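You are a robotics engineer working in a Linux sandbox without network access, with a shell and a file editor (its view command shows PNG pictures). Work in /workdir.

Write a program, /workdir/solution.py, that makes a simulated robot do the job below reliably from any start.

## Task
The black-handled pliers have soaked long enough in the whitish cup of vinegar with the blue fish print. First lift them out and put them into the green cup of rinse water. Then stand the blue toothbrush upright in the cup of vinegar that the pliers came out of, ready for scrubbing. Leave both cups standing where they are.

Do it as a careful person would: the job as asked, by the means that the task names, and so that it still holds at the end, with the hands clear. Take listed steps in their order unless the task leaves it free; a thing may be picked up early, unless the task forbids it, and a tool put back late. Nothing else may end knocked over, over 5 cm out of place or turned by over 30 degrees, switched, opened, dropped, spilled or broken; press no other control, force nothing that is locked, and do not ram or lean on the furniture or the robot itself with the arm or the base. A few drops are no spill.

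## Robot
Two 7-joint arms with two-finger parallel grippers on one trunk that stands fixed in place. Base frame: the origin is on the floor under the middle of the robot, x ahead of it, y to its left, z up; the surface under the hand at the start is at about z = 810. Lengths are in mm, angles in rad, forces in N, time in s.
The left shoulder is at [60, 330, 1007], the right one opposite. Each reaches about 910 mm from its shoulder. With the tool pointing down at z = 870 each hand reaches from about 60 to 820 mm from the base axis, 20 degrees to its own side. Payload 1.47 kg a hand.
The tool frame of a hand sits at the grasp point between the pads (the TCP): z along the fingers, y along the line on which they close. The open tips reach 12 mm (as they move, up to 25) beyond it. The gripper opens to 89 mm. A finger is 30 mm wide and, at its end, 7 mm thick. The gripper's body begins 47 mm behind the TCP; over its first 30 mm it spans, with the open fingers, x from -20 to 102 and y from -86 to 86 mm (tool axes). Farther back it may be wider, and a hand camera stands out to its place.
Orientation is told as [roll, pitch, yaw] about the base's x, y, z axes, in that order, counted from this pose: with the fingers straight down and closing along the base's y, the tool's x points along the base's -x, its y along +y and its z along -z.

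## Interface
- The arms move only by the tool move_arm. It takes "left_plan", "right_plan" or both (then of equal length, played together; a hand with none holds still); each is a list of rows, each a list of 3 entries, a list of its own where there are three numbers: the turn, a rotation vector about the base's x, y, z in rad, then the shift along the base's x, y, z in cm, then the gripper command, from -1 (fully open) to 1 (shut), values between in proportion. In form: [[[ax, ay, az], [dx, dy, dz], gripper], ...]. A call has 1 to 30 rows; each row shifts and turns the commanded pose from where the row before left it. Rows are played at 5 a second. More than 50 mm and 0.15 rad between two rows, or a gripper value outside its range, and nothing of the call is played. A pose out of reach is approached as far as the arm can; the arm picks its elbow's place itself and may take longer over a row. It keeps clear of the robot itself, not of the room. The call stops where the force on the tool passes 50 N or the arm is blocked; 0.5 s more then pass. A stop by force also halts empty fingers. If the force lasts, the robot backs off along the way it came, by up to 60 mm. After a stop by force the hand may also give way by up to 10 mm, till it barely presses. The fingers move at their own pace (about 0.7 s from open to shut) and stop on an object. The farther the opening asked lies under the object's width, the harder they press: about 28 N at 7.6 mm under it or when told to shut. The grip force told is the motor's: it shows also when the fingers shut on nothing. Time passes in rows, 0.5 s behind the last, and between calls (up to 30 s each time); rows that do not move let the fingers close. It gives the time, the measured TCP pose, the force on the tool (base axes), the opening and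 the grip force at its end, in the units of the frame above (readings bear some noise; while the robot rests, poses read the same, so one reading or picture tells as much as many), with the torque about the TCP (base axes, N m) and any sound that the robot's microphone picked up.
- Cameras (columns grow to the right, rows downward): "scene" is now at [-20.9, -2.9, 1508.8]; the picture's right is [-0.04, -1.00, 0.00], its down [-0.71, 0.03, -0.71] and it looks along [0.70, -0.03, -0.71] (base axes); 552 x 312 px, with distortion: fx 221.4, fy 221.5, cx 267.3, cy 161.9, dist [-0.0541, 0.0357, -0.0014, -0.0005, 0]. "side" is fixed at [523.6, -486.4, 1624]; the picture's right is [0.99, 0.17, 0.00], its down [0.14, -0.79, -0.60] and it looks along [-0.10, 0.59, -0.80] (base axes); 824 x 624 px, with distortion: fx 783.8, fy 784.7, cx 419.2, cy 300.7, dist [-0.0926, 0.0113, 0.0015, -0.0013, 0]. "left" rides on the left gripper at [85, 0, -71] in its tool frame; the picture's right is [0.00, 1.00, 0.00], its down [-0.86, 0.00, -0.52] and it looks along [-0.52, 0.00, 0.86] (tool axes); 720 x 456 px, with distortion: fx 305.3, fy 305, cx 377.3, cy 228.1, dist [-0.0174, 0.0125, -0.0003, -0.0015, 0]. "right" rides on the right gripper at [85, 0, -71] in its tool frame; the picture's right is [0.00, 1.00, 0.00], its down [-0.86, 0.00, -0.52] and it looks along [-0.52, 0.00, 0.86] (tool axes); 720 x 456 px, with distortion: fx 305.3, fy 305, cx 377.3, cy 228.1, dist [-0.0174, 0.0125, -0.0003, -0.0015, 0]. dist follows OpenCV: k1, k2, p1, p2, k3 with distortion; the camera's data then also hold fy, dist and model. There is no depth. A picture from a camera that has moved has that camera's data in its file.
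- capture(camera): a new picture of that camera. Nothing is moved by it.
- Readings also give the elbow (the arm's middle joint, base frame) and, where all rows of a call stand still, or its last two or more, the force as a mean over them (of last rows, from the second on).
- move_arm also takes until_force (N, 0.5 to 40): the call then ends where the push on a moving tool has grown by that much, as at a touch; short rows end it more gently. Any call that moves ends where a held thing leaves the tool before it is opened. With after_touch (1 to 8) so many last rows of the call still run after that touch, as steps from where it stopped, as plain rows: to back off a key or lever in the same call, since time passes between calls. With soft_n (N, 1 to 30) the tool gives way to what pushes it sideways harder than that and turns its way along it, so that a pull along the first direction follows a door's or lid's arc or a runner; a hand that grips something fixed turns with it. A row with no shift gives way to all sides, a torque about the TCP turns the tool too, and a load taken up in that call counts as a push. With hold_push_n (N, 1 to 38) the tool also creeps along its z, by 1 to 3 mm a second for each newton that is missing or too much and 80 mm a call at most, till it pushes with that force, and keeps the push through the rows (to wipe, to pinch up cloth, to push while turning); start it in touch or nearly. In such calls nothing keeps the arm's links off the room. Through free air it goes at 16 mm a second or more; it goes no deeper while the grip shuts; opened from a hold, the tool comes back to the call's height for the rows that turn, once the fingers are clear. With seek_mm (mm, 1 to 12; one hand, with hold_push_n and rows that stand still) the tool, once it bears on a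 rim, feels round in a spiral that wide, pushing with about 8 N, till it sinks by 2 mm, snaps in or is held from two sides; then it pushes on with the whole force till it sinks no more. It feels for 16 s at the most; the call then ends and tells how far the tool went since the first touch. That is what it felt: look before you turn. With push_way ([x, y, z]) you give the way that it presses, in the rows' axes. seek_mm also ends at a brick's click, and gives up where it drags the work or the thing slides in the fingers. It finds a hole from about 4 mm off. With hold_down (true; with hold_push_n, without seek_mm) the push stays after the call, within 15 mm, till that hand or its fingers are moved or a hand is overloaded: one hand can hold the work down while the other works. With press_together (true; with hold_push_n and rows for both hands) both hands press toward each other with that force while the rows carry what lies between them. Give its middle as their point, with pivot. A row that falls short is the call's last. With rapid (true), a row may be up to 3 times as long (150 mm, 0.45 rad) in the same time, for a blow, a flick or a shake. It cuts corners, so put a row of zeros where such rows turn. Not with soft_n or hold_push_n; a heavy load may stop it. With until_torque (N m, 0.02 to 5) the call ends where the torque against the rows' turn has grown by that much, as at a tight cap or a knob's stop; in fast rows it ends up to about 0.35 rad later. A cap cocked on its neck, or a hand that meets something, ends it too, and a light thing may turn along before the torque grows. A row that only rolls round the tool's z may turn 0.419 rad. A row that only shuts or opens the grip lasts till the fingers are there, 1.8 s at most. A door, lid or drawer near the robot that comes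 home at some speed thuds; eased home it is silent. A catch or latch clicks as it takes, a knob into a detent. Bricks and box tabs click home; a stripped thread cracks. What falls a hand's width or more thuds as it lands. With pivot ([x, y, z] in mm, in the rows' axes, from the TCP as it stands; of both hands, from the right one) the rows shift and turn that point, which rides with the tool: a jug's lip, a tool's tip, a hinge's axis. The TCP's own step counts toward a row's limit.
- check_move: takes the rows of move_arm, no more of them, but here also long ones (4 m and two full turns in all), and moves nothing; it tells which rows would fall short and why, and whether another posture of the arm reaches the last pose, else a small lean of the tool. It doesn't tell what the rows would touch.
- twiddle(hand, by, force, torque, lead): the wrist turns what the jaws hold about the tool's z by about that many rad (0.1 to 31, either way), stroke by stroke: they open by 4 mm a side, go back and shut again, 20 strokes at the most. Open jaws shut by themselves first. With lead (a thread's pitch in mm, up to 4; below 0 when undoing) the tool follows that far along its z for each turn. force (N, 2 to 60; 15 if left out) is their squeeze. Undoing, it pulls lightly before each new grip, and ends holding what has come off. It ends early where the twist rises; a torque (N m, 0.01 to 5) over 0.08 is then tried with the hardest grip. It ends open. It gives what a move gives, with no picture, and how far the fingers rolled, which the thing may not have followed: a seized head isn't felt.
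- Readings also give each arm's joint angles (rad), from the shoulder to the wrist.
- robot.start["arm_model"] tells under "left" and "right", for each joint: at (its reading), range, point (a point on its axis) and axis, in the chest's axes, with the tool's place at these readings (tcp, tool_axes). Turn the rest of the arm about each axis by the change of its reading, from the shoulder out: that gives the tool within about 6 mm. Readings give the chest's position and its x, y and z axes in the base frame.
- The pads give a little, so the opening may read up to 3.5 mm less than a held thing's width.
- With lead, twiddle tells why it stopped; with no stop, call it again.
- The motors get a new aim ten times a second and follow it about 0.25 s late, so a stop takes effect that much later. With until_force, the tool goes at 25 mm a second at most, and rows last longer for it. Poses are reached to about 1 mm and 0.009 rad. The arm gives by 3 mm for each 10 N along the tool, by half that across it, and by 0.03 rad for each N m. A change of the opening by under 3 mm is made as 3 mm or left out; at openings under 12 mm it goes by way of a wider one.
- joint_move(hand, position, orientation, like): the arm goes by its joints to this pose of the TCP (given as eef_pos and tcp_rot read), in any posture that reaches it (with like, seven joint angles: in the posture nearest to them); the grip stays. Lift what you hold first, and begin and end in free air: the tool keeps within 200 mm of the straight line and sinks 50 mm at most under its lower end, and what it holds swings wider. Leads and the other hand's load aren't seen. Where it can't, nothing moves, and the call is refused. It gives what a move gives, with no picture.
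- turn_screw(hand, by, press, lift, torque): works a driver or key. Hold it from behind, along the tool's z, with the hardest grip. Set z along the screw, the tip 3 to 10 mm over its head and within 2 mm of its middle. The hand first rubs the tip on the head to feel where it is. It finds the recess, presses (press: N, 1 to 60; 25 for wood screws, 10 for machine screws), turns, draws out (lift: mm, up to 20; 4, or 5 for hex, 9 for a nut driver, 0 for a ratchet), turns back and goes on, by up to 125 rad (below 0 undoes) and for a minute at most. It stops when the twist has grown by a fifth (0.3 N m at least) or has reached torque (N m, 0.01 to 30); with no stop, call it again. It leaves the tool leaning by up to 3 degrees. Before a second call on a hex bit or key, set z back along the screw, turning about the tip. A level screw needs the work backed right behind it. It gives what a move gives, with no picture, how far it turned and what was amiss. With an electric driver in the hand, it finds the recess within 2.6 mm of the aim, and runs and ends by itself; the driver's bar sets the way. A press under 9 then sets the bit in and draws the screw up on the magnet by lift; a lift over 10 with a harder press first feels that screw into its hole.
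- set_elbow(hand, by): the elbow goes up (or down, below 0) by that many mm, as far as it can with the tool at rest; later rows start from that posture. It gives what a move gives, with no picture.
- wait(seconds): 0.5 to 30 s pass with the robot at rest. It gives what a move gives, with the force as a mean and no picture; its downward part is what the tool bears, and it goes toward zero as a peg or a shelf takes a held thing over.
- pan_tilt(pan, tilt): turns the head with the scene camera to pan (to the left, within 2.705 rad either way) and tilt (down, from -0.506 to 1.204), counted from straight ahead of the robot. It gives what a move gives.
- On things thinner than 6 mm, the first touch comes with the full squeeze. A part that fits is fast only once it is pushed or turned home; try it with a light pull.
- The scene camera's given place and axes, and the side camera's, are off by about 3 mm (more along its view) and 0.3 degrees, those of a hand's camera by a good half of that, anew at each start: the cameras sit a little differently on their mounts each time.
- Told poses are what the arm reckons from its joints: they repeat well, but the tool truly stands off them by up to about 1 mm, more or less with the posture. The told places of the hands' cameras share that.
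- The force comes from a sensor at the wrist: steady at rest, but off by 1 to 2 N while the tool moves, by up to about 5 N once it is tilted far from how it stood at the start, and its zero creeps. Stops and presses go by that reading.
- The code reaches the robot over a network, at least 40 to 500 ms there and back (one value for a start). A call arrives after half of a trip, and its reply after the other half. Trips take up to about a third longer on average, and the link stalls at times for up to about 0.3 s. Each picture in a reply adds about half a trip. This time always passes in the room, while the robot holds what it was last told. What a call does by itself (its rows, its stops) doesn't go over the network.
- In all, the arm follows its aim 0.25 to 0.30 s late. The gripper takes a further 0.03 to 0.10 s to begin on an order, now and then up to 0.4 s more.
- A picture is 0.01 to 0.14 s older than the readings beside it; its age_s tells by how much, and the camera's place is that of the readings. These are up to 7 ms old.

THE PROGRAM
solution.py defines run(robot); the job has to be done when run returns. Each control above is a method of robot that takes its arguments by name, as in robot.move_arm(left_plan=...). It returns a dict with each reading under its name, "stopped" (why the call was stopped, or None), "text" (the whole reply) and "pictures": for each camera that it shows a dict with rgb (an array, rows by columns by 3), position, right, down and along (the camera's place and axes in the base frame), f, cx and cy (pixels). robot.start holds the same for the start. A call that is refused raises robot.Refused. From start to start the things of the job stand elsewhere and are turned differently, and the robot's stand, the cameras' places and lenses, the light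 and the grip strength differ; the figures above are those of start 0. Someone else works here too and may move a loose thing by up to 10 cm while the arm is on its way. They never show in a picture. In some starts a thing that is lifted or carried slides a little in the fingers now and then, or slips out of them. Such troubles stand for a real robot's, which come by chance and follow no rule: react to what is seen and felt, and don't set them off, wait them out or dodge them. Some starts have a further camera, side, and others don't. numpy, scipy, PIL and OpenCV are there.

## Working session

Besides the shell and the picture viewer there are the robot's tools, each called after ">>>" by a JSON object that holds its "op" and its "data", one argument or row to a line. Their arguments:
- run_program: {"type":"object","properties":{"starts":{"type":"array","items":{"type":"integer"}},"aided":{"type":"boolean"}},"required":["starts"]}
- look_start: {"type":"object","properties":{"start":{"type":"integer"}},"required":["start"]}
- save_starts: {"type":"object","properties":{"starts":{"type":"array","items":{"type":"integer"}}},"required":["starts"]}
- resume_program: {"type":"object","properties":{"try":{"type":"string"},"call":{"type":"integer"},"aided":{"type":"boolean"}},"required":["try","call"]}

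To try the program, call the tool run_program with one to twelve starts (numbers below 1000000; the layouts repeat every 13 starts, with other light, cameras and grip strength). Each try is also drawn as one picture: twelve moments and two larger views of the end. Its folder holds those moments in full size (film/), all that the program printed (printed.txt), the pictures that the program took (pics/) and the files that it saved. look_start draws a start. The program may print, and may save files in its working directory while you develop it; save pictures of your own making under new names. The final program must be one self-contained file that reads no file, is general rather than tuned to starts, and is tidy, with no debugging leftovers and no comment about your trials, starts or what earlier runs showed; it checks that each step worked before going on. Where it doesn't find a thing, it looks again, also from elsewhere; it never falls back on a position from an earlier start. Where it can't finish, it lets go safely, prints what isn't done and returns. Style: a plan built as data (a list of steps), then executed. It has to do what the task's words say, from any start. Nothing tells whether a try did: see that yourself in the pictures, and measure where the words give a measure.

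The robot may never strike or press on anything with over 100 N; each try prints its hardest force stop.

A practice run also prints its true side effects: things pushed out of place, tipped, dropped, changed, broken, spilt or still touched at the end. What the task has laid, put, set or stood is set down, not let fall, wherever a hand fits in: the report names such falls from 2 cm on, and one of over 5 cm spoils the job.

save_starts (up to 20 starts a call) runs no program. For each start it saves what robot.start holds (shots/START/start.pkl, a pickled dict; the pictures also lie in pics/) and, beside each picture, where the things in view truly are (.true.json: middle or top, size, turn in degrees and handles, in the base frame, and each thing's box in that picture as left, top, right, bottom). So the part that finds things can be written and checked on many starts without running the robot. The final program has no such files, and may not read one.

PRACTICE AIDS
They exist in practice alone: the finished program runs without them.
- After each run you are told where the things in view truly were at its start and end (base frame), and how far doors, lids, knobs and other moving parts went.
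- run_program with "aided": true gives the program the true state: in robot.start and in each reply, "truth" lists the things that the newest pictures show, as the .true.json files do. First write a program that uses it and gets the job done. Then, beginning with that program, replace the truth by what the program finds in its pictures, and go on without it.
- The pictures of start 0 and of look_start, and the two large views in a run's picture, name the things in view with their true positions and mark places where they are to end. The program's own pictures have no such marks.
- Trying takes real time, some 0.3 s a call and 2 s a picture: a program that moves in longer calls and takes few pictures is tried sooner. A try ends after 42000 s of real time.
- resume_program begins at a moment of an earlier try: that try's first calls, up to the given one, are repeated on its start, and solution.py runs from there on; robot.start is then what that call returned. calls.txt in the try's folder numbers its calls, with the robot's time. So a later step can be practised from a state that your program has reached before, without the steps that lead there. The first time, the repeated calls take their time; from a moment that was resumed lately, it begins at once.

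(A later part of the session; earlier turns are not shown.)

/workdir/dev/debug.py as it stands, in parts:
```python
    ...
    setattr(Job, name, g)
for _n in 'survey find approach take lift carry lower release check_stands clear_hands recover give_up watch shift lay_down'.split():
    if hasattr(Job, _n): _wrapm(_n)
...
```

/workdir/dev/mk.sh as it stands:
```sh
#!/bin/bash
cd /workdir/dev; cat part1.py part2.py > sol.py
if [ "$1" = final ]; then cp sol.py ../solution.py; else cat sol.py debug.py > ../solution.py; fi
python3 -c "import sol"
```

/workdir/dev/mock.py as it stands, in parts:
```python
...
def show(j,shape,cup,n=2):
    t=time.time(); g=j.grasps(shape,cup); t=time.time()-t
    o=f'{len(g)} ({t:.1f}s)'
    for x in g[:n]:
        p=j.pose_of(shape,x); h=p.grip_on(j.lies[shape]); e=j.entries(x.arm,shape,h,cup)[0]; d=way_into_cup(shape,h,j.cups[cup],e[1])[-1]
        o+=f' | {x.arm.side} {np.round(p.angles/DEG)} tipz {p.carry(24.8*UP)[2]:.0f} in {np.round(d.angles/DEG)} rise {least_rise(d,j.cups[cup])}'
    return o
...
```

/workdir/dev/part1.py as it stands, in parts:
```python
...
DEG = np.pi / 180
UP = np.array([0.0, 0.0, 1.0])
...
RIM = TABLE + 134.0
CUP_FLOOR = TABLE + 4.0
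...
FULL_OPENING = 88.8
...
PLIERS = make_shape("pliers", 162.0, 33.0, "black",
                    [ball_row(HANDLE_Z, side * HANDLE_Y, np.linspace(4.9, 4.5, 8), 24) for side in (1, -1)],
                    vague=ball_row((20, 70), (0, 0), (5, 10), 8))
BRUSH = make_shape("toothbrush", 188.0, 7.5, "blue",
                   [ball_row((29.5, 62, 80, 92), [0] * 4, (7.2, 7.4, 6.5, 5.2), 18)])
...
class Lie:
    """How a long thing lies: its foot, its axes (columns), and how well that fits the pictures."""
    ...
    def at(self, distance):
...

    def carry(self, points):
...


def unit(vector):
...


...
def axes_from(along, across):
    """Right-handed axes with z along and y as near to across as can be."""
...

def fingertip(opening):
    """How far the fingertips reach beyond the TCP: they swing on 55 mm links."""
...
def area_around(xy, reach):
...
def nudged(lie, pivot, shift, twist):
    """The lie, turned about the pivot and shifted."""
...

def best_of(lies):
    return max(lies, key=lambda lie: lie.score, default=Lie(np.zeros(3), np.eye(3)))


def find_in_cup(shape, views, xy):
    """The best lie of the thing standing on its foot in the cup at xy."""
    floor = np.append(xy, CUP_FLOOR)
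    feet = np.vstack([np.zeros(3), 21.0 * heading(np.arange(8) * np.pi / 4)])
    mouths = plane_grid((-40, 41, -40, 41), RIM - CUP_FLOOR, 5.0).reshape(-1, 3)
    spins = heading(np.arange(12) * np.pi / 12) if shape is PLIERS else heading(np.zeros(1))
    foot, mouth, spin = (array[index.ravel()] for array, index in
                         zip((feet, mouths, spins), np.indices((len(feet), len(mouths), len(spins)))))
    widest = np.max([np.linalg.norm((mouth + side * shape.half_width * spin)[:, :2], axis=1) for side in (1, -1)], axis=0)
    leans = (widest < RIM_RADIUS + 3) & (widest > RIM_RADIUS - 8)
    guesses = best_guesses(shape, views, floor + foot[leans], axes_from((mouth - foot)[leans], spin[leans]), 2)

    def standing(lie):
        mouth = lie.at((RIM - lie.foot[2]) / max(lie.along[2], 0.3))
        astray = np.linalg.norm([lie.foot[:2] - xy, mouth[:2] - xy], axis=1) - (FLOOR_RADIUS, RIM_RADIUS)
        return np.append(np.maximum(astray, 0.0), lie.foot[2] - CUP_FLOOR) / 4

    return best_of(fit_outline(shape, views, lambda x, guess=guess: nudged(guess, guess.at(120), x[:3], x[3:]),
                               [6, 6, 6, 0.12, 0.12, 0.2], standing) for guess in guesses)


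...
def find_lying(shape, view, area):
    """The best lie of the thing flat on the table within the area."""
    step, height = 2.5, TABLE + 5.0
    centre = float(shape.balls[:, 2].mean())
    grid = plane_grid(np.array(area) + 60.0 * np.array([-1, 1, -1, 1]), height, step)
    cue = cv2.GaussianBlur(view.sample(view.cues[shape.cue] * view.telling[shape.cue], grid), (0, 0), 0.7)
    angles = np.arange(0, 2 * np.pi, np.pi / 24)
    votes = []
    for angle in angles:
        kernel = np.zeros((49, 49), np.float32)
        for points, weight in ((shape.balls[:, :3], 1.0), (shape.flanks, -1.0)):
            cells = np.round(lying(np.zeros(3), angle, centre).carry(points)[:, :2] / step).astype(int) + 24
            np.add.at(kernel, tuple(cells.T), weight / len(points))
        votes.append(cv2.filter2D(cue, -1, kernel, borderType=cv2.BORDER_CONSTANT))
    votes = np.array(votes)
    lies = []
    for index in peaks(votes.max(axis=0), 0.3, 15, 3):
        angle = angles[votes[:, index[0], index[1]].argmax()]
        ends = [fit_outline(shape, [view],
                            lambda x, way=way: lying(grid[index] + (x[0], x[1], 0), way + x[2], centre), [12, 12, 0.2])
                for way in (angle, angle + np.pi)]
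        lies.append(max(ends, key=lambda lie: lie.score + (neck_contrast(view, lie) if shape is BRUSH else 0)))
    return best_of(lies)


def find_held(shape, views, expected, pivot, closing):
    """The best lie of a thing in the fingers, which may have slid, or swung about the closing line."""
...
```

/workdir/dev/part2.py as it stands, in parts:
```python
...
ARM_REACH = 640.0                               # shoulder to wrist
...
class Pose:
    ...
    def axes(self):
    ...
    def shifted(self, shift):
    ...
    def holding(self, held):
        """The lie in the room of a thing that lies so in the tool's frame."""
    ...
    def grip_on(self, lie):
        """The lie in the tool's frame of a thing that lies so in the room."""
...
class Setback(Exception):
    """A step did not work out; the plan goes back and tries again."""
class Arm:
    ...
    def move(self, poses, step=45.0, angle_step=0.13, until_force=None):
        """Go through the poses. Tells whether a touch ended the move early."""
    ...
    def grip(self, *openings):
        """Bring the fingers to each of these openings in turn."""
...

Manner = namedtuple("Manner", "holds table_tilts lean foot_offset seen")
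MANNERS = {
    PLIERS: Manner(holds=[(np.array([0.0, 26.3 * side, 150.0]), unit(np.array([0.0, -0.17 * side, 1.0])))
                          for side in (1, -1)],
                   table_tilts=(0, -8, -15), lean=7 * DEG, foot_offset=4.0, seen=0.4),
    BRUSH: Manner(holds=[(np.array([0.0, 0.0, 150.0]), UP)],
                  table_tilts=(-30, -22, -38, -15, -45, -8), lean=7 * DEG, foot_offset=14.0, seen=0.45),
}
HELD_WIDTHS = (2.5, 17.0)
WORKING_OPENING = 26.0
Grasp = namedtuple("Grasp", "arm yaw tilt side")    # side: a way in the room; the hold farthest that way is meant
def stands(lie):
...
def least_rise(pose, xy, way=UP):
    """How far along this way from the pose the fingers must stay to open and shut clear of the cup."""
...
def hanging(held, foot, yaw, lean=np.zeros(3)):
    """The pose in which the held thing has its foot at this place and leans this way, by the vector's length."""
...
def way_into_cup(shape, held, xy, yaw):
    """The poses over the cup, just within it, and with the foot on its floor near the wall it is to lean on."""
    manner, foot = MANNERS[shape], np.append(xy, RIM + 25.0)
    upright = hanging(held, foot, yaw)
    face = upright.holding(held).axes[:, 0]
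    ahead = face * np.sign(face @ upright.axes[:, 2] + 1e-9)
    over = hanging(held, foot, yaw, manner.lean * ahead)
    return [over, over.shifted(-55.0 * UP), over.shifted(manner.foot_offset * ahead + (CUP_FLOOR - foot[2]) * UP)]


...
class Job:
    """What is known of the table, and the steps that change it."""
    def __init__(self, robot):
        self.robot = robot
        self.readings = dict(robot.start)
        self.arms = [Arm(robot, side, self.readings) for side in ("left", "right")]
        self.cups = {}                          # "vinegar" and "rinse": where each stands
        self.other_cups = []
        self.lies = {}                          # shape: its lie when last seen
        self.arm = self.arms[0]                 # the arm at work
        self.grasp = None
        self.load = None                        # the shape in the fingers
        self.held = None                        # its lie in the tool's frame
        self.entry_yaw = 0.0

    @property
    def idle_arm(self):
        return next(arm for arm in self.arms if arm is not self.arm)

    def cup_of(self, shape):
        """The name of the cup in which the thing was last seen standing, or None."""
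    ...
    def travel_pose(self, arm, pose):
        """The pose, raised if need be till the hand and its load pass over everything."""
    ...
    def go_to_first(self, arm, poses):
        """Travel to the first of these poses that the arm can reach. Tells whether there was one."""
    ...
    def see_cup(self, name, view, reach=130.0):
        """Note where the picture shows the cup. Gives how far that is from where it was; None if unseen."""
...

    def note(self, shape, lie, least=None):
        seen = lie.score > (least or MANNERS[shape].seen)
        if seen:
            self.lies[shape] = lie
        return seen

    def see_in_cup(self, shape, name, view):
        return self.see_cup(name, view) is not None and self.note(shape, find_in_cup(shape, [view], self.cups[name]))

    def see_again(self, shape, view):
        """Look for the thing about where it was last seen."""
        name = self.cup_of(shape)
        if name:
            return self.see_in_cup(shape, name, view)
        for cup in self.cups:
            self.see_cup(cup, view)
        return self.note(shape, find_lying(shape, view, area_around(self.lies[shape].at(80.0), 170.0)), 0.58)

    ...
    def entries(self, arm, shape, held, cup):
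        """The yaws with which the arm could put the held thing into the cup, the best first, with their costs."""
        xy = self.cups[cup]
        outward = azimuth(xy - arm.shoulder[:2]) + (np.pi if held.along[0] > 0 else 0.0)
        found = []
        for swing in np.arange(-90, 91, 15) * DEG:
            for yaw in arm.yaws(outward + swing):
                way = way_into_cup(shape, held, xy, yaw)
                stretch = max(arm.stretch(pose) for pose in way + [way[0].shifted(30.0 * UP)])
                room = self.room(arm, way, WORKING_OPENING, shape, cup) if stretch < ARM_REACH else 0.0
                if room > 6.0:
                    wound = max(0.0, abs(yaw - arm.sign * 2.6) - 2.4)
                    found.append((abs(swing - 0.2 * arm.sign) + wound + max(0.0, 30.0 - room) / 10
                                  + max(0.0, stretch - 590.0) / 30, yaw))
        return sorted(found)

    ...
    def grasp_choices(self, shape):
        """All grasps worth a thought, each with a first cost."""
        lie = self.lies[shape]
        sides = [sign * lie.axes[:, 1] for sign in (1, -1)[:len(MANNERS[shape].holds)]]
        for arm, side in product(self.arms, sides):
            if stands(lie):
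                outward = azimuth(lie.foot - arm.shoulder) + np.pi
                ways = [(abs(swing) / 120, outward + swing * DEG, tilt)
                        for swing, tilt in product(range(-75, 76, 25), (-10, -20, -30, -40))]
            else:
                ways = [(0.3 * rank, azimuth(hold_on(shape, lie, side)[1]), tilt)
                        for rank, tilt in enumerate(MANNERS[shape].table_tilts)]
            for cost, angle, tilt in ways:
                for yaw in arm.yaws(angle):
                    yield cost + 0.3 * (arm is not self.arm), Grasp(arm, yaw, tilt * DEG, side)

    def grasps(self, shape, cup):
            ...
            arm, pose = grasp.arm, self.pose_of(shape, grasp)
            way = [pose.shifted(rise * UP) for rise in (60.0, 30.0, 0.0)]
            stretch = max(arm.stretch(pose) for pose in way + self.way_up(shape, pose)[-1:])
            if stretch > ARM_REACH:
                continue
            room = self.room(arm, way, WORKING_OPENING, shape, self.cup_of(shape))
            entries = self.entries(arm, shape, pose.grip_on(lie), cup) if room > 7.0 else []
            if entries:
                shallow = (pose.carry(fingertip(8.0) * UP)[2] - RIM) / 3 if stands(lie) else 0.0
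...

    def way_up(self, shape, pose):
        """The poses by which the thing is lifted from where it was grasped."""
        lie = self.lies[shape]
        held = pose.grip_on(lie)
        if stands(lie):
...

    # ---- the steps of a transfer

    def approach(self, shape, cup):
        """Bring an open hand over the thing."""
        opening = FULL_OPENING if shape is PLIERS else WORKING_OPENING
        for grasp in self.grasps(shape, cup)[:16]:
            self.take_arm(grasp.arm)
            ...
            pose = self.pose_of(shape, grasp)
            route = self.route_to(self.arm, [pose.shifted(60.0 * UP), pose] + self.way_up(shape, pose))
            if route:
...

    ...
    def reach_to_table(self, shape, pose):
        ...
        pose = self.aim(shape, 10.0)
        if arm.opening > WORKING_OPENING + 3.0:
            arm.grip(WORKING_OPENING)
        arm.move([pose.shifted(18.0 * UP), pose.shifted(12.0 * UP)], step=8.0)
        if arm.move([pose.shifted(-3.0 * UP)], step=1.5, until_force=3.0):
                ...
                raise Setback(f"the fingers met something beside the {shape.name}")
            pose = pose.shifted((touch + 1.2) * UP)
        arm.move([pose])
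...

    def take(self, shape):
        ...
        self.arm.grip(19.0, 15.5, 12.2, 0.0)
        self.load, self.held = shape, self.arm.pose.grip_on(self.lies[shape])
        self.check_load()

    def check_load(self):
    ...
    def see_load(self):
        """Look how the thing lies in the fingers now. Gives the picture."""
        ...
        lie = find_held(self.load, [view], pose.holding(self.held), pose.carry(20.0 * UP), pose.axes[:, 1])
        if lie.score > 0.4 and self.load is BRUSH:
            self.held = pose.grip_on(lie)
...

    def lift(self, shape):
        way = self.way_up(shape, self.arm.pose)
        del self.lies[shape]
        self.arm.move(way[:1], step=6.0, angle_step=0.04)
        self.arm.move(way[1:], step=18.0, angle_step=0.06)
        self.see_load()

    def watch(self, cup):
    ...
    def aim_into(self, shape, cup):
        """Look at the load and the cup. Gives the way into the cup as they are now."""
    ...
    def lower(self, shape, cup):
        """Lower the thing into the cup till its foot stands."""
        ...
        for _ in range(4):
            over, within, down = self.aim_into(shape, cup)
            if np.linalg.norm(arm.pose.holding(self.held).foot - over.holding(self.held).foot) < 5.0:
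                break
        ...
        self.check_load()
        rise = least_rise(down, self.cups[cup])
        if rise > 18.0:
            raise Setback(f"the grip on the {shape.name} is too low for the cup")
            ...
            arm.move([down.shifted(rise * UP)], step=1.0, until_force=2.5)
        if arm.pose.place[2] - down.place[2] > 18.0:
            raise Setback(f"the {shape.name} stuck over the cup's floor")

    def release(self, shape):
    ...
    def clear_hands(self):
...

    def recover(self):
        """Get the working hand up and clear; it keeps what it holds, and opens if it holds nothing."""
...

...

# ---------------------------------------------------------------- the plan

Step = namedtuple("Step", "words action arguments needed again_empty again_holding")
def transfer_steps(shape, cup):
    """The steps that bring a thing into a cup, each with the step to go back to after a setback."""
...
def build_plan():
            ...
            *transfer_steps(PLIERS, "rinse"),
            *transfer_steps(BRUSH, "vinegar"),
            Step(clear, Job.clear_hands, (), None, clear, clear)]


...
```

View /workdir/dev/m1.png

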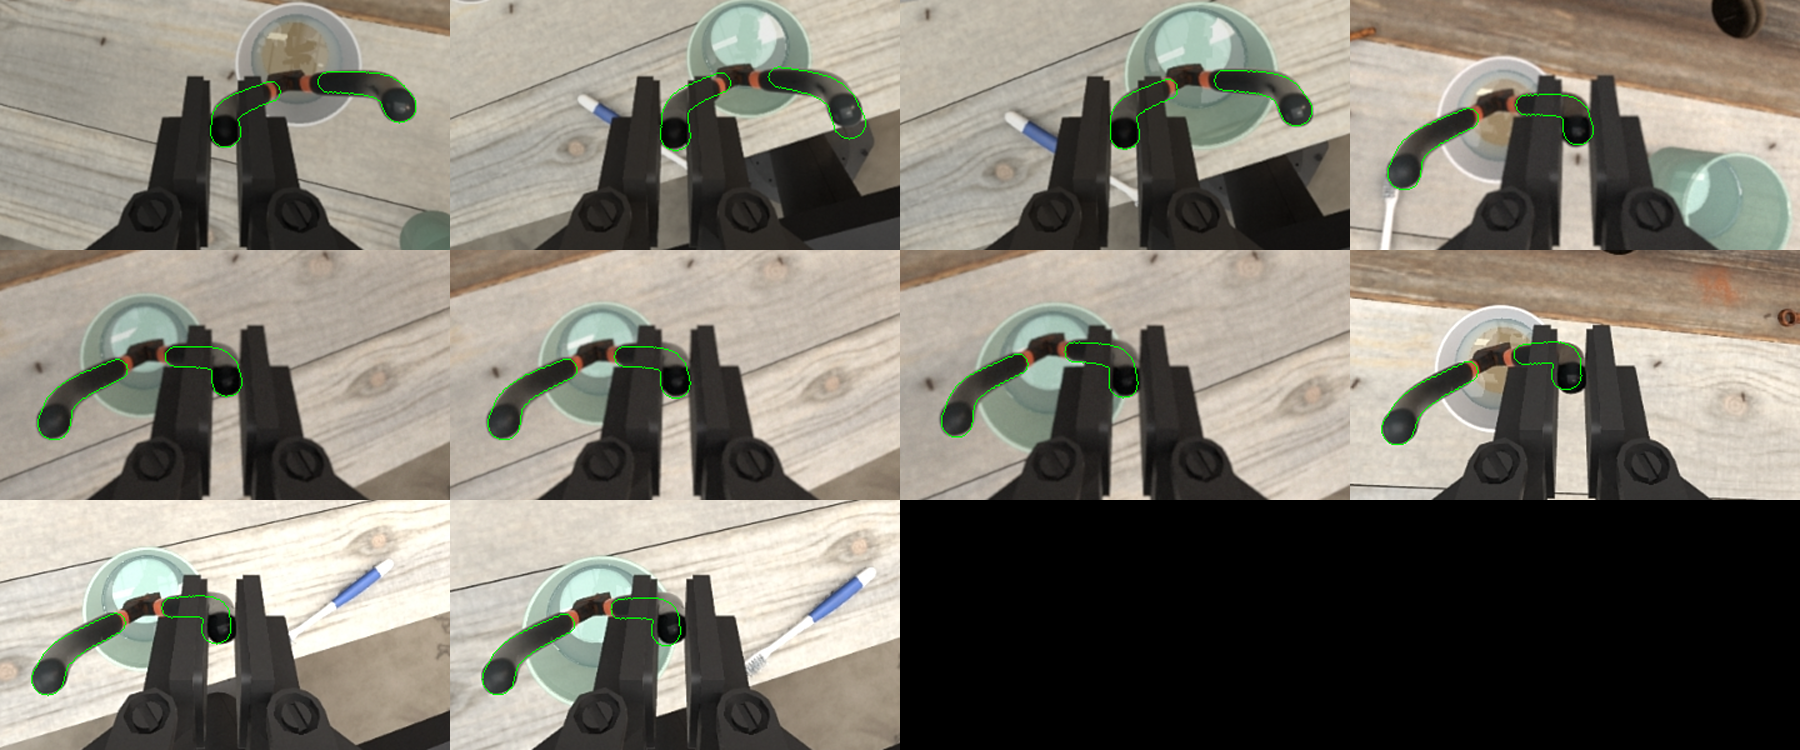

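```bash
cd /workdir/dev; python3 - <<'E'
def rep(a,b):
    global s
    assert s.count(a)==1,(s.count(a),a)
    s=s.replace(a,b)
s=open('part1.py').read()
rep('''def find_in_cup(shape, views, xy):
    """The best lie of the thing standing on its foot in the cup at xy."""''','''def find_in_cup(shape, views, xy, expected=()):
    """The best lie of the thing standing on its foot in the cup at xy."""''')
rep('''axes_from((mouth - foot)[leans], spin[leans]), 2)''','''axes_from((mouth - foot)[leans], spin[leans]), 3)''')
rep('''standing) for guess in guesses)''','''standing) for guess in chain(expected, guesses))''')
rep('''def best_of(lies):
    return max(lies, key=lambda lie: lie.score, default=Lie(np.zeros(3), np.eye(3)))
''','''def best_of(lies, enough=0.74):
    best = Lie(np.zeros(3), np.eye(3))
    for lie in lies:
        best = max(best, lie, key=lambda lie: lie.score)
        if best.score > enough:
            break
    return best
''')
rep('''    return best_of(lies)


def find_held''','''    return best_of(lies, 1.0)


def find_held''')
open('part1.py','w').write(s)

s=open('part2.py').read()
rep('''Manner = namedtuple("Manner", "holds table_tilts lean foot_offset seen")
MANNERS = {
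    PLIERS: Manner(holds=[(np.array([0.0, 26.3 * side, 150.0]), unit(np.array([0.0, -0.17 * side, 1.0])))
                          for side in (1, -1)],
                   table_tilts=(0, -8, -15), lean=7 * DEG, foot_offset=4.0, seen=0.4),
    BRUSH: Manner(holds=[(np.array([0.0, 0.0, 150.0]), UP)],
                  table_tilts=(-30, -22, -38, -15, -45, -8), lean=7 * DEG, foot_offset=14.0, seen=0.45),
}
HELD_WIDTHS = (2.5, 17.0)
''','''Manner = namedtuple("Manner", "holds table_tilts dangles lean foot_offset")
MANNERS = {
    PLIERS: Manner(holds=[(np.array([0.0, 26.3 * side, 150.0]), unit(np.array([0.0, -0.17 * side, 1.0])))
                          for side in (1, -1)],
                   table_tilts=(-8, -15, -22), dangles=True, lean=8 * DEG, foot_offset=4.0),
    BRUSH: Manner(holds=[(np.array([0.0, 0.0, 162.0]), UP)],
                  table_tilts=(-15, -22, -30, -8, -38, -45), dangles=False, lean=8 * DEG, foot_offset=14.0),
}
HELD_WIDTHS = (2.5, 20.0)
SEEN = 0.55                                     # the least score at which a thing counts as seen
''')
rep('''    """The poses over the cup, just within it, and with the foot on its floor near the wall it is to lean on."""
    manner, foot = MANNERS[shape], np.append(xy, RIM + 25.0)
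    upright = hanging(held, foot, yaw)
    face = upright.holding(held).axes[:, 0]
    ahead = face * np.sign(face @ upright.axes[:, 2] + 1e-9)
    over = hanging(held, foot, yaw, manner.lean * ahead)
    return [over, over.shifted(-55.0 * UP), over.shifted(manner.foot_offset * ahead + (CUP_FLOOR - foot[2]) * UP)]
''','''    """The poses over the cup, just within it, with the foot on its floor, and leaning toward the nearest rim."""
    manner = MANNERS[shape]
    over = hanging(held, np.append(xy, RIM + 25.0), yaw)
    face = over.holding(held).axes[:, 0]
    ahead = face * np.sign(face @ over.axes[:, 2] + 1e-9)
    foot = np.append(xy, CUP_FLOOR) + manner.foot_offset * ahead
    return [over, over.shifted(-55.0 * UP), hanging(held, foot, yaw), hanging(held, foot, yaw, manner.lean * ahead)]


def way_up(shape, lie, pose, xy=None):
    """The poses by which a thing grasped in this pose is lifted, out of the cup at xy or off the table,
    and its lie in the tool's frame after that."""
    held = pose.grip_on(lie)
    if xy is not None:
        mouth = np.append(xy, RIM)
        foot = lie.foot + 0.3 * (mouth - lie.foot) * (1, 1, 0) + 6.0 * UP
        return [hanging(held, foot, pose.yaw, (mouth - foot) * (1, 1, 0) / (RIM - CUP_FLOOR)),
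                hanging(held, mouth - 80.0 * UP, pose.yaw), hanging(held, mouth + 22.0 * UP, pose.yaw)], held
    if not MANNERS[shape].dangles:
        return [pose.shifted(15.0 * UP), pose.shifted(60.0 * UP)], held
    pinch, hinge = pose.carry(np.array([-4.0, 0.0, fingertip(8.0) - 3.0])), -pose.axes[:, 1]
    raised = [nudged(lie, lie.foot, np.zeros(3), angle * hinge) for angle in np.radians([6, 20, 35, 50, 65, 78, 90])]
    poses = [pose.shifted(stage.carry((pinch - lie.foot) @ lie.axes) - pinch) for stage in raised]
    return poses + [poses[-1].shifted(25.0 * UP)], poses[-1].grip_on(raised[-1])
''')
rep('''        self.grasp = None
        self.load = None                        # the shape in the fingers
        self.held = None                        # its lie in the tool's frame
        self.entry_yaw = 0.0
''','''        self.grasp = None
        self.failed_grasps = []
        self.load = None                        # the shape in the fingers
        self.held = None                        # its lie in the tool's frame
        self.origin = None                      # the name of the cup it came from; None for the table
        self.way_back = []                      # the poses by which it came from there, last first
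        self.entry_yaw = 0.0
        self.stumbles = 0                       # setbacks since it was grasped
''')
rep('''    def note(self, shape, lie, least=None):
        seen = lie.score > (least or MANNERS[shape].seen)
''','''    def note(self, shape, lie, least=SEEN):
        seen = lie.score > least
''')
rep('''        return self.see_cup(name, view) is not None and self.note(shape, find_in_cup(shape, [view], self.cups[name]))
''','''        if self.see_cup(name, view) is None:
            return False
        expected = [self.lies[shape]] if self.cup_of(shape) == name else []
        return self.note(shape, find_in_cup(shape, [view], self.cups[name], expected))
''')
rep('''area_around(self.lies[shape].at(80.0), 170.0)), 0.58)''','''area_around(self.lies[shape].at(80.0), 170.0)))''')
rep('''                    yield cost + 0.3 * (arm is not self.arm), Grasp(arm, yaw, tilt * DEG, side)
''','''                    failures = sum(failed.arm is arm and abs(failed.yaw - yaw) + abs(failed.tilt - tilt * DEG) < 0.1
                                   for failed in self.failed_grasps)
                    yield cost + 0.3 * (arm is not self.arm) + 0.2 * failures ** 2, Grasp(arm, yaw, tilt * DEG, side)
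''')
rep('''            way = [pose.shifted(rise * UP) for rise in (60.0, 30.0, 0.0)]
            stretch = max(arm.stretch(pose) for pose in way + self.way_up(shape, pose)[-1:])
            if stretch > ARM_REACH:
                continue
            room = self.room(arm, way, WORKING_OPENING, shape, self.cup_of(shape))
            entries = self.entries(arm, shape, pose.grip_on(lie), cup) if room > 7.0 else []
''','''            up, held = self.way_up(shape, pose)
            way = [pose.shifted(rise * UP) for rise in (60.0, 30.0, 0.0)] + up
            stretch = max(arm.stretch(pose) for pose in way)
            if stretch > ARM_REACH:
                continue
            room = self.room(arm, way, WORKING_OPENING, shape, self.cup_of(shape))
            entries = self.entries(arm, shape, held, cup) if room > 7.0 else []
''')
a=s.index('    def way_up(self, shape, pose):'); b=s.index('    # ---- the steps of a transfer')
s=s[:a]+'''    def way_up(self, shape, pose):
        return way_up(shape, self.lies[shape], pose, self.cups.get(self.cup_of(shape)))

'''+s[b:]
rep('''        opening = FULL_OPENING if shape is PLIERS else WORKING_OPENING
''','''        opening = FULL_OPENING if stands(self.lies[shape]) else WORKING_OPENING
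''')
rep('''[pose.shifted(60.0 * UP), pose] + self.way_up(shape, pose))''','''[pose.shifted(60.0 * UP), pose] + self.way_up(shape, pose)[0][-2:])''')
rep('''        if arm.opening > WORKING_OPENING + 3.0:
            arm.grip(WORKING_OPENING)
        arm.move([pose.shifted(18.0''','''        arm.move([pose.shifted(18.0''')
rep('''(touch + 1.2)''','''(touch + 0.4)''')
rep('''        self.load, self.held = shape, self.arm.pose.grip_on(self.lies[shape])
        self.check_load()
''','''        self.load, self.held, self.stumbles = shape, self.arm.pose.grip_on(self.lies[shape]), 0
        self.check_load()
''')
rep('''        if lie.score > 0.4 and self.load is BRUSH:''','''        if lie.score > SEEN:''')
rep('''        way = self.way_up(shape, self.arm.pose)
        del self.lies[shape]
        self.arm.move(way[:1], step=6.0, angle_step=0.04)
        self.arm.move(way[1:], step=18.0, angle_step=0.06)
        self.see_load()
''','''        pose = self.arm.pose
        way, self.held = self.way_up(shape, pose)
        self.origin, self.way_back = self.cup_of(shape), way[::-1] + [pose]
        del self.lies[shape]
        self.arm.move(way[:1], step=6.0, angle_step=0.04)
        self.arm.move(way[1:], step=18.0, angle_step=0.06)
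        self.see_load()
''')
rep('''            over, within, down = self.aim_into(shape, cup)
            if np''','''            over, within, *_ = self.aim_into(shape, cup)
            if np''')
rep('''        over, within, down = self.aim_into(shape, cup)
        if arm.move([down.shifted(35.0''','''        *_, down, leaning = self.aim_into(shape, cup)
        if arm.move([down.shifted(35.0''')
rep('''        rise = least_rise(down, self.cups[cup])
''','''        rise = max(least_rise(pose, self.cups[cup]) for pose in (down, leaning))
''')
rep('''        if arm.pose.place[2] - down.place[2] > 18.0:
            raise Setback(f"the {shape.name} stuck over the cup's floor")
''','''        rise = arm.pose.place[2] - down.place[2]
        if rise > 18.0:
            raise Setback(f"the {shape.name} stuck over the cup's floor")
        arm.move([leaning.shifted((rise + 0.5) * UP)], step=4.0, angle_step=0.03, until_force=4.0)
''')
a=s.index('    def recover(self):'); b=s.index('# ---------------------------------------------------------------- the plan')
s=s[:a]+'''    def rise_clear(self):
        """Get the working hand up and clear; it keeps what it holds, and opens if it holds nothing."""
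        arm = self.arm
        if not HELD_WIDTHS[0] < arm.opening < HELD_WIDTHS[1]:
            self.load = None
        if not self.load and arm.command > 0.9:
            arm.grip(min(arm.opening + 24.0, FULL_OPENING))
        pose = arm.pose
        top = self.travel_pose(arm, pose)
        while arm.stretch(top) > ARM_REACH and top.place[2] > pose.place[2] + 10.0:
            top = top.shifted(-10.0 * UP)
        arm.move([top], step=20.0)

    def put_back(self):
        """Set the load down where it was taken."""
        shape, arm = self.load, self.arm
        if self.origin:
            self.carry(shape, self.origin)
            self.lower(shape, self.origin)
        else:
            if not self.go_to_first(arm, self.way_back[:1]):
                raise Setback(f"there is no way back for the {shape.name}")
            arm.move(self.way_back[1:], step=5.0, until_force=6.0)
        self.release(shape)

    def recover(self):
        """Make ready for another try: with the same grip at first, then with a new one."""
        self.rise_clear()
        self.stumbles += 1
        if self.load and self.stumbles > 2:
            self.put_back()
        if self.grasp and not self.load:
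            self.failed_grasps.append(self.grasp)
            self.grasp = None

    def give_up(self):
        self.rise_clear()
        if self.load:
            self.put_back()
        self.clear_hands()


'''+s[b:]
rep('''            *transfer_steps(BRUSH, "vinegar"),
''','''            *transfer_steps(BRUSH, "vinegar"),
            Step("check the pliers once more", Job.check_stands, (PLIERS, "rinse"), None, *["find the pliers"] * 2),
''')
open('part2.py','w').write(s)
s=open('mock.py').read()
rep("h=p.grip_on(j.lies[shape])","h=j.way_up(shape,p)[1]")
open('mock.py','w').write(s)
s=open('debug.py').read()
rep("watch shift lay_down","watch put_back")
open('debug.py','w').write(s)
E
./mk.sh; python3 mock.py
```

```text
0 P 57 (0.9s) | left [187. -10.  -6.] tipz 950 in [137. -22.  -7.] rise -6.0 | left [187. -20.  13.] tipz 950 in [152. -32.  12.] rise -9.5
0 B 10 (0.2s) | left [ 13. -30.   0.] tipz 818 in [-2. 52. -0.] rise -12.0 | left [ 13. -22.   0.] tipz 816 in [-2. 60. -0.] rise -12.0
1 P 22 (0.6s) | left [184. -30.  14.] tipz 952 in [139. -42.  12.] rise -9.5 | left [184. -40.  14.] tipz 953 in [139. -52.  12.] rise -9.0
1 B 11 (0.2s) | left [255. -22.   0.] tipz 816 in [ 9. 60. -0.] rise -12.0 | left [255. -30.   0.] tipz 818 in [ 9. 52. -0.] rise -12.0
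2 P 53 (1.0s) | left [191. -10.  -8.] tipz 949 in [157. -22.  -8.] rise -5.5 | left [166. -10.   3.] tipz 950 in [157. -21.  -3.] rise -5.5
2 B 12 (0.3s) | left [217. -30.   0.] tipz 818 in [ 2. 52.  0.] rise -12.0 | left [217. -22.   0.] tipz 816 in [ 2. 60.  0.] rise -12.0
3 P 37 (0.7s) | left [189. -10.  -7.] tipz 949 in [163. -22.  -8.] rise -5.5 | left [164. -10.   3.] tipz 950 in [148. -21.  -2.] rise -5.5
3 B 5 (0.1s) | left [  7. -15.   0.] tipz 815 in [ 0. 67.  0.] rise -12.0 | left [  7. -22.   0.] tipz 816 in [ 0. 60.  0.] rise -12.0
4 P 40 (0.8s) | left [160. -10.   5.] tipz 950 in [168. -20.  -1.] rise -6.0 | left [185. -10.  -6.] tipz 950 in [168. -22.  -7.] rise -5.5
4 B 12 (0.3s) | left [110. -30.   0.] tipz 818 in [41. 52.  0.] rise -12.0 | left [110. -22.   0.] tipz 816 in [41. 60. -0.] rise -12.0
5 P 22 (0.6s) | left [190. -30.  12.] tipz 952 in [157. -43.  12.] rise -9.0 | left [190. -30.  -7.] tipz 954 in [172. -42.  -8.] rise -6.5
5 B 3 (0.1s) | left [-10. -15.   0.] tipz 815 in [ 0. 67. -0.] rise -12.0 | left [-10. -22.   0.] tipz 816 in [ 0. 60. -0.] rise -12.0
6 P 40 (0.7s) | left [182. -20.  -4.] tipz 952 in [157. -32.  -6.] rise -6.0 | left [157. -20.   6.] tipz 953 in [157. -30.  -1.] rise -6.0
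6 B 12 (0.3s) | left [253. -22.   0.] tipz 816 in [-7. 60.  0.] rise -12.0 | left [253. -30.   0.] tipz 818 in [-7. 52.  0.] rise -12.0
7 P 72 (1.2s) | left [202. -10.   8.] tipz 949 in [151. -22.  10.] rise -9.0 | left [177. -10.  -2.] tipz 950 in [151. -22.  -5.] rise -5.5
7 B 6 (0.2s) | left [ 34. -30.   0.] tipz 818 in [-12.  52.  -0.] rise -12.0 | left [ 34. -22.   0.] tipz 816 in [ 3. 60. -0.] rise -12.0
8 P 24 (0.6s) | left [182. -30.  15.] tipz 953 in [154. -42.  12.] rise -10.5 | left [182. -40.  15.] tipz 953 in [154. -52.  12.] rise -9.0
8 B 6 (0.1s) | left [ 23. -30.   0.] tipz 818 in [-7. 52.  0.] rise -12.0 | left [ 23. -22.   0.] tipz 816 in [-7. 60.  0.] rise -12.0
9 P 18 (0.5s) | left [187. -30.  13.] tipz 951 in [159. -42.  12.] rise -9.0 | left [187. -40.  13.] tipz 954 in [159. -52.  12.] rise -9.0
9 B 3 (0.1s) | left [ 20. -15.   0.] tipz 815 in [-3. 67. -0.] rise -12.0 | left [ 20. -22.   0.] tipz 816 in [-3. 60. -0.] rise -12.0
10 P 32 (0.7s) | left [164. -10.   3.] tipz 950 in [161. -21.  -2.] rise -5.5 | left [189. -20.  12.] tipz 950 in [161. -33.  12.] rise -9.5
10 B 12 (0.2s) | left [278. -30.   0.] tipz 818 in [ 0. 52. -0.] rise -12.0 | left [278. -38.   0.] tipz 820 in [ 0. 44.  0.] rise -12.0
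11 P 48 (0.9s) | left [188. -10.  -7.] tipz 950 in [153. -22.  -8.] rise -6.0 | left [163. -10.   4.] tipz 950 in [153. -21.  -2.] rise -6.0
11 B 6 (0.1s) | left [ 52. -30.   0.] tipz 818 in [-1. 52.  0.] rise -12.0 | left [ 52. -22.   0.] tipz 816 in [-1. 60.  0.] rise -12.0
12 P 23 (0.6s) | left [186. -30.  14.] tipz 951 in [140. -42.  12.] rise -8.5 | left [186. -40.  14.] tipz 954 in [155. -52.  12.] rise -9.5
12 B 12 (0.2s) | left [102. -30.   0.] tipz 818 in [11. 52. -0.] rise -12.0 | left [102. -22.   0.] tipz 816 in [-4. 60. -0.] rise -12.0
```

```bash
cd /workdir/dev; sed -i 's|wound + max(0.0, 30.0 - room) / 10|wound + max(0.0, 18.0 - room) / 6|' part2.py; ./mk.sh; python3 mock.py | grep ' B ' | cut -c1-90
```

```text
0 B 10 (0.3s) | left [ 13. -15.   0.] tipz 815 in [-2. 67. -0.] rise -12.0 | left [ 13. -2
1 B 11 (0.2s) | left [255. -15.   0.] tipz 815 in [ 9. 67. -0.] rise -12.0 | left [255. -2
2 B 12 (0.3s) | left [217. -15.   0.] tipz 815 in [ 2. 67.  0.] rise -12.0 | left [217. -2
3 B 5 (0.1s) | left [  7. -15.   0.] tipz 815 in [ 0. 67.  0.] rise -12.0 | left [  7. -22
4 B 12 (0.3s) | left [110. -15.   0.] tipz 815 in [41. 67.  0.] rise -12.0 | left [110. -2
5 B 3 (0.1s) | left [-10. -15.   0.] tipz 815 in [ 0. 67. -0.] rise -12.0 | left [-10. -22
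6 B 12 (0.3s) | left [253. -15.   0.] tipz 815 in [-7. 67.  0.] rise -12.0 | left [253. -2
7 B 6 (0.2s) | left [ 34. -15.   0.] tipz 815 in [-12.  67.  -0.] rise -12.0 | left [ 34. 
8 B 6 (0.1s) | left [ 23. -15.   0.] tipz 815 in [-7. 67.  0.] rise -12.0 | left [ 23. -22
9 B 3 (0.1s) | left [ 20. -15.   0.] tipz 815 in [-3. 67. -0.] rise -12.0 | left [ 20. -22
10 B 12 (0.2s) | left [278. -30.   0.] tipz 818 in [ 0. 52. -0.] rise -12.0 | left [278. -
11 B 6 (0.1s) | left [ 52. -15.   0.] tipz 815 in [-1. 67.  0.] rise -12.0 | left [ 52. -2
12 B 12 (0.3s) | left [102. -15.   0.] tipz 815 in [-4. 67. -0.] rise -12.0 | left [102. -
```

>>> {"op": "run_program", "data": {
  "starts": [1,2,5,7],
  "aided": true
}}

```text
start 1: the program ran to its end; ended at 171 s after 90 calls; force stops 0; side effects: none; picture: runs/017_start1/film.png
truly, at the start (base frame, mm): long-nose pliers middle [741.0, 72.0, 889.0], turned -155.0 degrees; rinse cup middle [492.0, -301.0, 877.0], turned 39.0 degrees; blue toothbrush middle [634.0, 214.0, 818.0], turned -105.0 degrees; soak cup top [730.0, 78.0, 814.0], turned -90.0 degrees
truly, at the end (base frame, mm): long-nose pliers middle [497.0, -320.0, 893.0], turned 140.0 degrees; rinse cup middle [492.0, -301.0, 877.0], turned 39.0 degrees; blue toothbrush middle [757.0, 74.0, 907.0], turned -7.0 degrees; soak cup top [730.0, 78.0, 814.0], turned -90.0 degrees; pliers handle middle [516.0, -301.0, 897.0], turned to 0.3 degrees (shut 0.0, open 42.0)
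truly, parts that move: pliers handle turns from 0 (shut) to 42 (open) degrees: -0 at the start, -0 to 0.3 on the way, 0.3 at the end
The pliers are in the rinse cup and the toothbrush stands in the vinegar cup.

start 2: the program ran to its end; ended at 151 s after 80 calls; force stops 0; side effects: none; picture: runs/017_start2/film.png
truly, at the start (base frame, mm): long-nose pliers middle [641.0, 191.0, 889.0], turned -155.0 degrees; rinse cup middle [464.0, 18.0, 877.0], turned 54.0 degrees; blue toothbrush middle [389.0, 166.0, 818.0], turned -143.0 degrees; pliers handle middle [632.0, 215.0, 893.0], turned to -0.0 degrees (shut 0.0, open 42.0); fish print cup middle [630.0, 197.0, 877.0], turned -90.0 degrees
truly, at the end (base frame, mm): long-nose pliers middle [483.0, 12.0, 893.0], turned -153.0 degrees; rinse cup middle [464.0, 18.0, 877.0], turned 54.0 degrees; blue toothbrush middle [660.0, 197.0, 908.0], turned -1.0 degrees
truly, parts that move: pliers handle turns from 0 (shut) to 42 (open) degrees: -0 at the start, -0 to 0.4 on the way, 0.4 at the end
The pliers are in the rinse cup and the toothbrush stands in the vinegar cup.

start 5: the program ran to its end; ended at 143 s after 85 calls; force stops 0; side effects: none; picture: runs/017_start5/film.png
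truly, at the start (base frame, mm): long-nose pliers middle [715.0, 154.0, 889.0], turned -155.0 degrees; rinse cup middle [782.0, 27.0, 877.0], turned -136.0 degrees; blue toothbrush middle [536.0, 261.0, 818.0], turned -10.0 degrees; soak cup top [704.0, 160.0, 814.0], turned -90.0 degrees
truly, at the end (base frame, mm): long-nose pliers middle [796.0, 12.0, 893.0], turned 177.0 degrees; rinse cup middle [782.0, 27.0, 877.0], turned -136.0 degrees; blue toothbrush middle [733.0, 157.0, 907.0], turned -4.0 degrees; soak cup top [704.0, 160.0, 814.0], turned -90.0 degrees
truly, parts that move: pliers handle turns from 0 (shut) to 42 (open) degrees: -0 at the start, -0 to 0.2 on the way, 0.2 at the end
The pliers are in the rinse cup and the toothbrush stands in the vinegar cup.

start 7: the program ran to its end; ended at 197 s after 128 calls; force stops 0; side effects: none; picture: runs/017_start7/film.png
truly, at the start (base frame, mm): long-nose pliers middle [612.0, 54.0, 889.0], turned -155.0 degrees; rinse cup middle [446.0, -38.0, 877.0], turned 35.0 degrees; blue toothbrush middle [473.0, 270.0, 818.0], turned 34.0 degrees; pliers handle middle [603.0, 78.0, 893.0], turned to -0.0 degrees (shut 0.0, open 42.0); fish print cup middle [601.0, 60.0, 877.0], turned -90.0 degrees
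truly, at the end (base frame, mm): long-nose pliers middle [453.0, -58.0, 893.0], turned 148.0 degrees; rinse cup middle [446.0, -39.0, 877.0], turned 36.0 degrees; blue toothbrush middle [630.0, 58.0, 907.0], turned -9.0 degrees
truly, parts that move: pliers handle turns from 0 (shut) to 42 (open) degrees: -0 at the start, -0 to 0.3 on the way, 0 at the end; dial turns from 0 (shut) to 355 (open) degrees: 0 at the start, 0 to 0 on the way, 0 at the end
grasp the toothbrush: the toothbrush did not show under the hand
lift the toothbrush: the left arm was stopped: stopped in row 3 (left hand): the held thing left the tool; the commanded pose is now the measured one
The pliers are in the rinse cup and the toothbrush stands in the vinegar cup.
```

```bash
cd /workdir; cut -c1-200 runs/017_start7/log.txt | sed -n '/find toothbrush/,$p'
```

```text
== find toothbrush
  40 t67.5 l rows 10 [377.5, 275.1, 984.2] F[0.3, 0.4, 0.5] w26.3   
  41 capture left 
    find_lying foot[396.7 214.1 815. ] lean 90 az 35 s0.86
== approach toothbrush vinegar
  43 t74.2 l rows 26 [524.2, 301.1, 899.5] F[-0.3, -0.4, 0.5] w26.3   
   grasp left 35 -15 [-0.6  0.8  0. ]
== take toothbrush
  44 capture left 
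    find_lying foot[392.8 214.3 815. ] lean 90 az 34 s0.87
  45 t76.2 l rows 4 [520.0, 300.1, 859.5] F[0.0, -0.2, -0.2] w26.3  blue[480,183,818]y26t11 
  46 capture left 
    find_lying foot[0. 0. 0.] lean 0 az 0 s0.00
!! SETBACK the toothbrush did not show under the hand
== recover
  47 t79.5 l rows 11 [520.3, 300.6, 1066.6] F[-0.1, 0.3, -0.6] w26.3   
== find toothbrush
  49 t84.9 l rows 23 [378.5, 272.5, 985.7] F[0.2, 0.4, 1.0] w26.3   
  50 capture left 
    find_lying foot[396.5 139.  815. ] lean 90 az 26 s0.86
== approach toothbrush vinegar
  52 t91.7 l rows 26 [533.8, 206.0, 897.3] F[0.0, -0.6, 0.1] w26.3   
   grasp left 26 -15 [-0.4  0.9  0. ]
== take toothbrush
  53 capture left 
    find_lying foot[392.4 139.2 815. ] lean 90 az 26 s0.86
  54 t93.7 l rows 4 [531.1, 207.9, 860.7] F[0.1, -0.2, 0.3] w26.3   
  55 capture left 
    find_lying foot[392.6 139.1 815. ] lean 90 az 26 s0.86
  56 t95.2 l rows 2 [530.7, 206.8, 850.1] F[0.1, -0.4, -0.2] w26.3   
  57 t98.1 l rows 10 [530.8, 206.6, 838.4] F[-0.3, -0.2, 0.2] w26.3   stopped in row 10 (left hand): the force on the tool changed by as much as was asked; the commanded pose now l
  58 t99.0 l rows 1 [530.4, 207.5, 838.5] F[0.0, 0.0, -0.1] w26.3   
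  59 capture left 
    find_lying foot[393.5 139.5 815. ] lean 90 az 26 s0.86
  60 t101.5 l rows 4 [530.4, 207.5, 838.6] F[-0.1, -0.1, -0.3] w12.0  blue[480,183,818]y26t9 
   pose [ 26. -15.   0.] held foot [141.4   0.1  62.7] top [-40.1  -0.2  13.6]
== lift toothbrush
  61 t102.8 l rows 3 [530.0, 207.6, 853.4] F[-0.2, -0.3, -0.4] w12.0  blue[479,183,833]y26t9 
  62 t104.1 l rows 3 [530.6, 206.6, 898.9] F[-0.1, -0.5, -0.4] w0.0  blue[485,186,818]y27t0 stopped in row 3 (left hand): the held thing left the tool; the commanded pose is now the measured one
!! SETBACK the left arm was stopped: stopped in row 3 (left hand): the held thing left the tool; the commanded pose is now the measured one
== recover
  63 t105.4 l rows 1 [530.8, 206.8, 899.1] F[-0.2, 0.0, -0.1] w24.1   
  64 t107.8 l rows 9 [530.2, 206.8, 1067.1] F[-0.3, -0.2, -0.2] w24.1   
== find toothbrush
  66 t113.1 l rows 22 [528.5, 94.9, 1054.3] F[0.2, 0.2, 0.9] w24.1   
  67 capture left 
    cups W[602.2  57.6]0.88 G[446.7 -42.2]0.70
    find_in_cup foot[0. 0. 0.] lean 0 az 0 s0.00
  69 t115.6 l rows 6 [387.2, 15.0, 1054.4] F[0.1, -0.1, 0.5] w24.1   
  70 capture left 
    cups W[600.3  57.6]0.92
  72 t118.0 l rows 6 [418.9, 137.7, 1149.7] F[0.1, 0.0, 0.7] w24.1   
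  73 capture left 
    cups W[820.5 395. ]0.91 W[602.   56.7]0.87
    cups W[602.   56.7]0.87
    find_lying foot[512.6 187.1 815. ] lean 90 az -159 s0.34
  75 t121.0 l rows 6 [374.9, 308.9, 1149.8] F[0.3, 0.2, 0.8] w24.1   
  76 capture left 
    cups W[603.1  55.4]0.84 G[448.2 -42.5]0.47
    cups W[603.1  55.4]0.84 G[448.2 -42.5]0.47
    find_lying foot[403.  139.9 815. ] lean 90 az 27 s0.85
  78 t124.1 l rows 6 [397.1, 204.1, 985.6] F[-0.1, 0.0, 1.5] w24.1   
  79 capture left 
    find_lying foot[401.8 141.4 815. ] lean 90 az 27 s0.86
== approach toothbrush vinegar
  81 t131.0 l rows 26 [538.8, 210.3, 896.9] F[-0.2, -0.2, -0.3] w24.1   
   grasp left 27 -15 [-0.4  0.9  0. ]
== take toothbrush
  82 capture left 
    find_lying foot[398.4 141.7 815. ] lean 90 az 27 s0.85
  83 t132.9 l rows 4 [536.5, 210.3, 861.3] F[-0.3, -0.2, -0.2] w24.1   
  84 capture left 
    find_lying foot[398.1 141.5 815. ] lean 90 az 26 s0.86
  85 t134.5 l rows 2 [535.8, 210.0, 850.4] F[-0.1, -0.4, 0.1] w24.1   
  86 t137.3 l rows 10 [536.6, 209.6, 838.1] F[-0.4, -0.2, 0.2] w24.1   stopped in row 10 (left hand): the force on the tool changed by as much as was asked; the commanded pose now l
  87 t138.2 l rows 1 [535.1, 210.3, 838.2] F[-0.3, -0.4, 0.2] w24.1   
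  88 capture left 
    find_lying foot[398.5 141.9 815. ] lean 90 az 26 s0.86
  89 t141.1 l rows 4 [535.7, 210.7, 838.0] F[-0.2, -0.4, 0.0] w12.0  blue[485,186,819]y27t2 
   pose [ 26. -15.  -0.] held foot [142.5  -0.9  61.4] top [-39.3  -1.1  13.4]
== lift toothbrush
  90 t142.3 l rows 3 [535.3, 210.2, 853.2] F[-0.4, -0.4, -0.4] w12.0  blue[485,185,834]y27t2 
  91 t143.6 l rows 3 [535.6, 211.8, 897.5] F[0.0, -0.1, -0.5] w12.0  blue[485,187,878]y27t2 
  92 capture left 
    find_held foot[398.7 142.5 884.9] lean 94 az 26 s0.85
== carry toothbrush vinegar
  94 t149.9 l rows 25 [580.5, 59.6, 1122.7] F[0.0, 0.1, 1.1] w12.0  blue[604,55,1067]y169t94 
   entry -12 79
== lower toothbrush vinegar
  95 capture left blue[604,55,1067]y170t94
    find_held foot[604.9  55.1 970.3] lean 1 az -151 s0.85
  96 capture right blue[604,56,1067]y170t94
== watch vinegar
  98 t154.0 r rows 12 [437.5, -255.1, 1174.1] F[-0.2, 0.5, -0.9] w88.8  blue[604,55,1067]y169t94 
  99 capture right blue[604,55,1067]y170t94
    cups W[600.1  62.1]0.75 G[445.5 -37.2]0.67
  100 t155.2 l rows 1 [577.4, 66.7, 1122.0] F[0.4, -0.1, 1.1] w12.0  blue[601,62,1067]y159t94 
  101 capture left 
    find_held foot[607.7  58.9 970.1] lean 3 az 162 s0.85
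  102 capture right 
    cups W[600.   62.1]0.75 G[445.4 -37.1]0.67
  103 t156.9 l rows 2 [577.8, 67.7, 1122.2] F[0.2, 0.1, 1.2] w12.0  blue[598,64,1066]y157t91 
  104 capture left blue[598,64,1066]y156t91
    find_held foot[599.5  62.4 969. ] lean 0 az 8 s0.85
  105 capture right 
    cups W[600.1  62.1]0.76 G[445.5 -37.1]0.67
  106 t160.8 l rows 13 [577.9, 68.0, 1067.1] F[0.3, 0.1, 1.2] w11.5  blue[598,64,1012]y149t91 
  107 capture left blue[598,64,1013]y149t91
    find_held foot[597.7  62.6 915.8] lean 1 az 4 s0.85
  108 capture right blue[598,63,1013]y149t91
    cups W[600.1  62.3]0.74 G[445.3 -37.3]0.70
  109 t165.0 l rows 14 [591.8, 64.7, 1000.1] F[0.0, 0.2, 1.6] w11.5  blue[613,60,946]y168t92 
  110 t167.1 l rows 7 [591.9, 64.8, 974.7] F[0.5, 0.1, 1.4] w11.5  blue[613,60,921]y169t92 
  111 t170.9 l rows 19 [592.2, 64.6, 962.0] F[-0.1, -0.2, 1.9] w11.5  blue[614,60,908]y171t91 stopped in row 16 (left hand): the force on the tool changed by as much as was asked; the commanded pose n
  112 t172.8 l rows 6 [612.2, 62.2, 964.2] F[0.3, 0.1, 1.6] w11.5  blue[626,59,908]y-9t83 
== release toothbrush
  113 t174.5 l rows 3 [612.1, 62.3, 964.0] F[0.3, 0.1, 1.3] w26.3  blue[630,58,907]y-9t81 
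  114 t177.0 l rows 9 [585.1, 67.7, 1116.7] F[0.1, -0.3, 1.1] w26.3   
== check_stands toothbrush vinegar
  116 t180.2 r rows 12 [259.0, -480.6, 1200.5] F[0.1, -0.3, -1.0] w88.8   
  118 t187.0 l rows 30 [526.7, 96.8, 1066.2] F[0.2, -0.3, 1.1] w26.3   
  119 t188.1 l rows 2 [526.2, 98.7, 1054.6] F[0.2, 0.3, 1.0] w26.3   
  120 capture left 
    cups W[602.1  57.5]0.88 G[447.3 -42.3]0.70
    find_in_cup foot[631.8  53.  814.1] lean 3 az 128 s0.82
== check_stands pliers rinse
  122 t190.5 l rows 6 [388.3, 14.4, 1053.4] F[0.0, 0.0, 0.8] w26.3   
  123 capture left 
    cups W[599.9  57.2]0.90
  125 t193.3 l rows 8 [330.5, -22.4, 1064.4] F[0.3, 0.0, 1.4] w26.3   
  126 capture left 
    cups W[600.7  58. ]0.89 G[446.9 -41.2]0.44
    find_in_cup foot[454.3 -45.1 814.3] lean 7 az -42 s0.76
== clear_hands
  128 t197.4 l rows 14 [259.9, 480.3, 1199.3] F[-0.1, 0.2, 0.4] w26.3   
```

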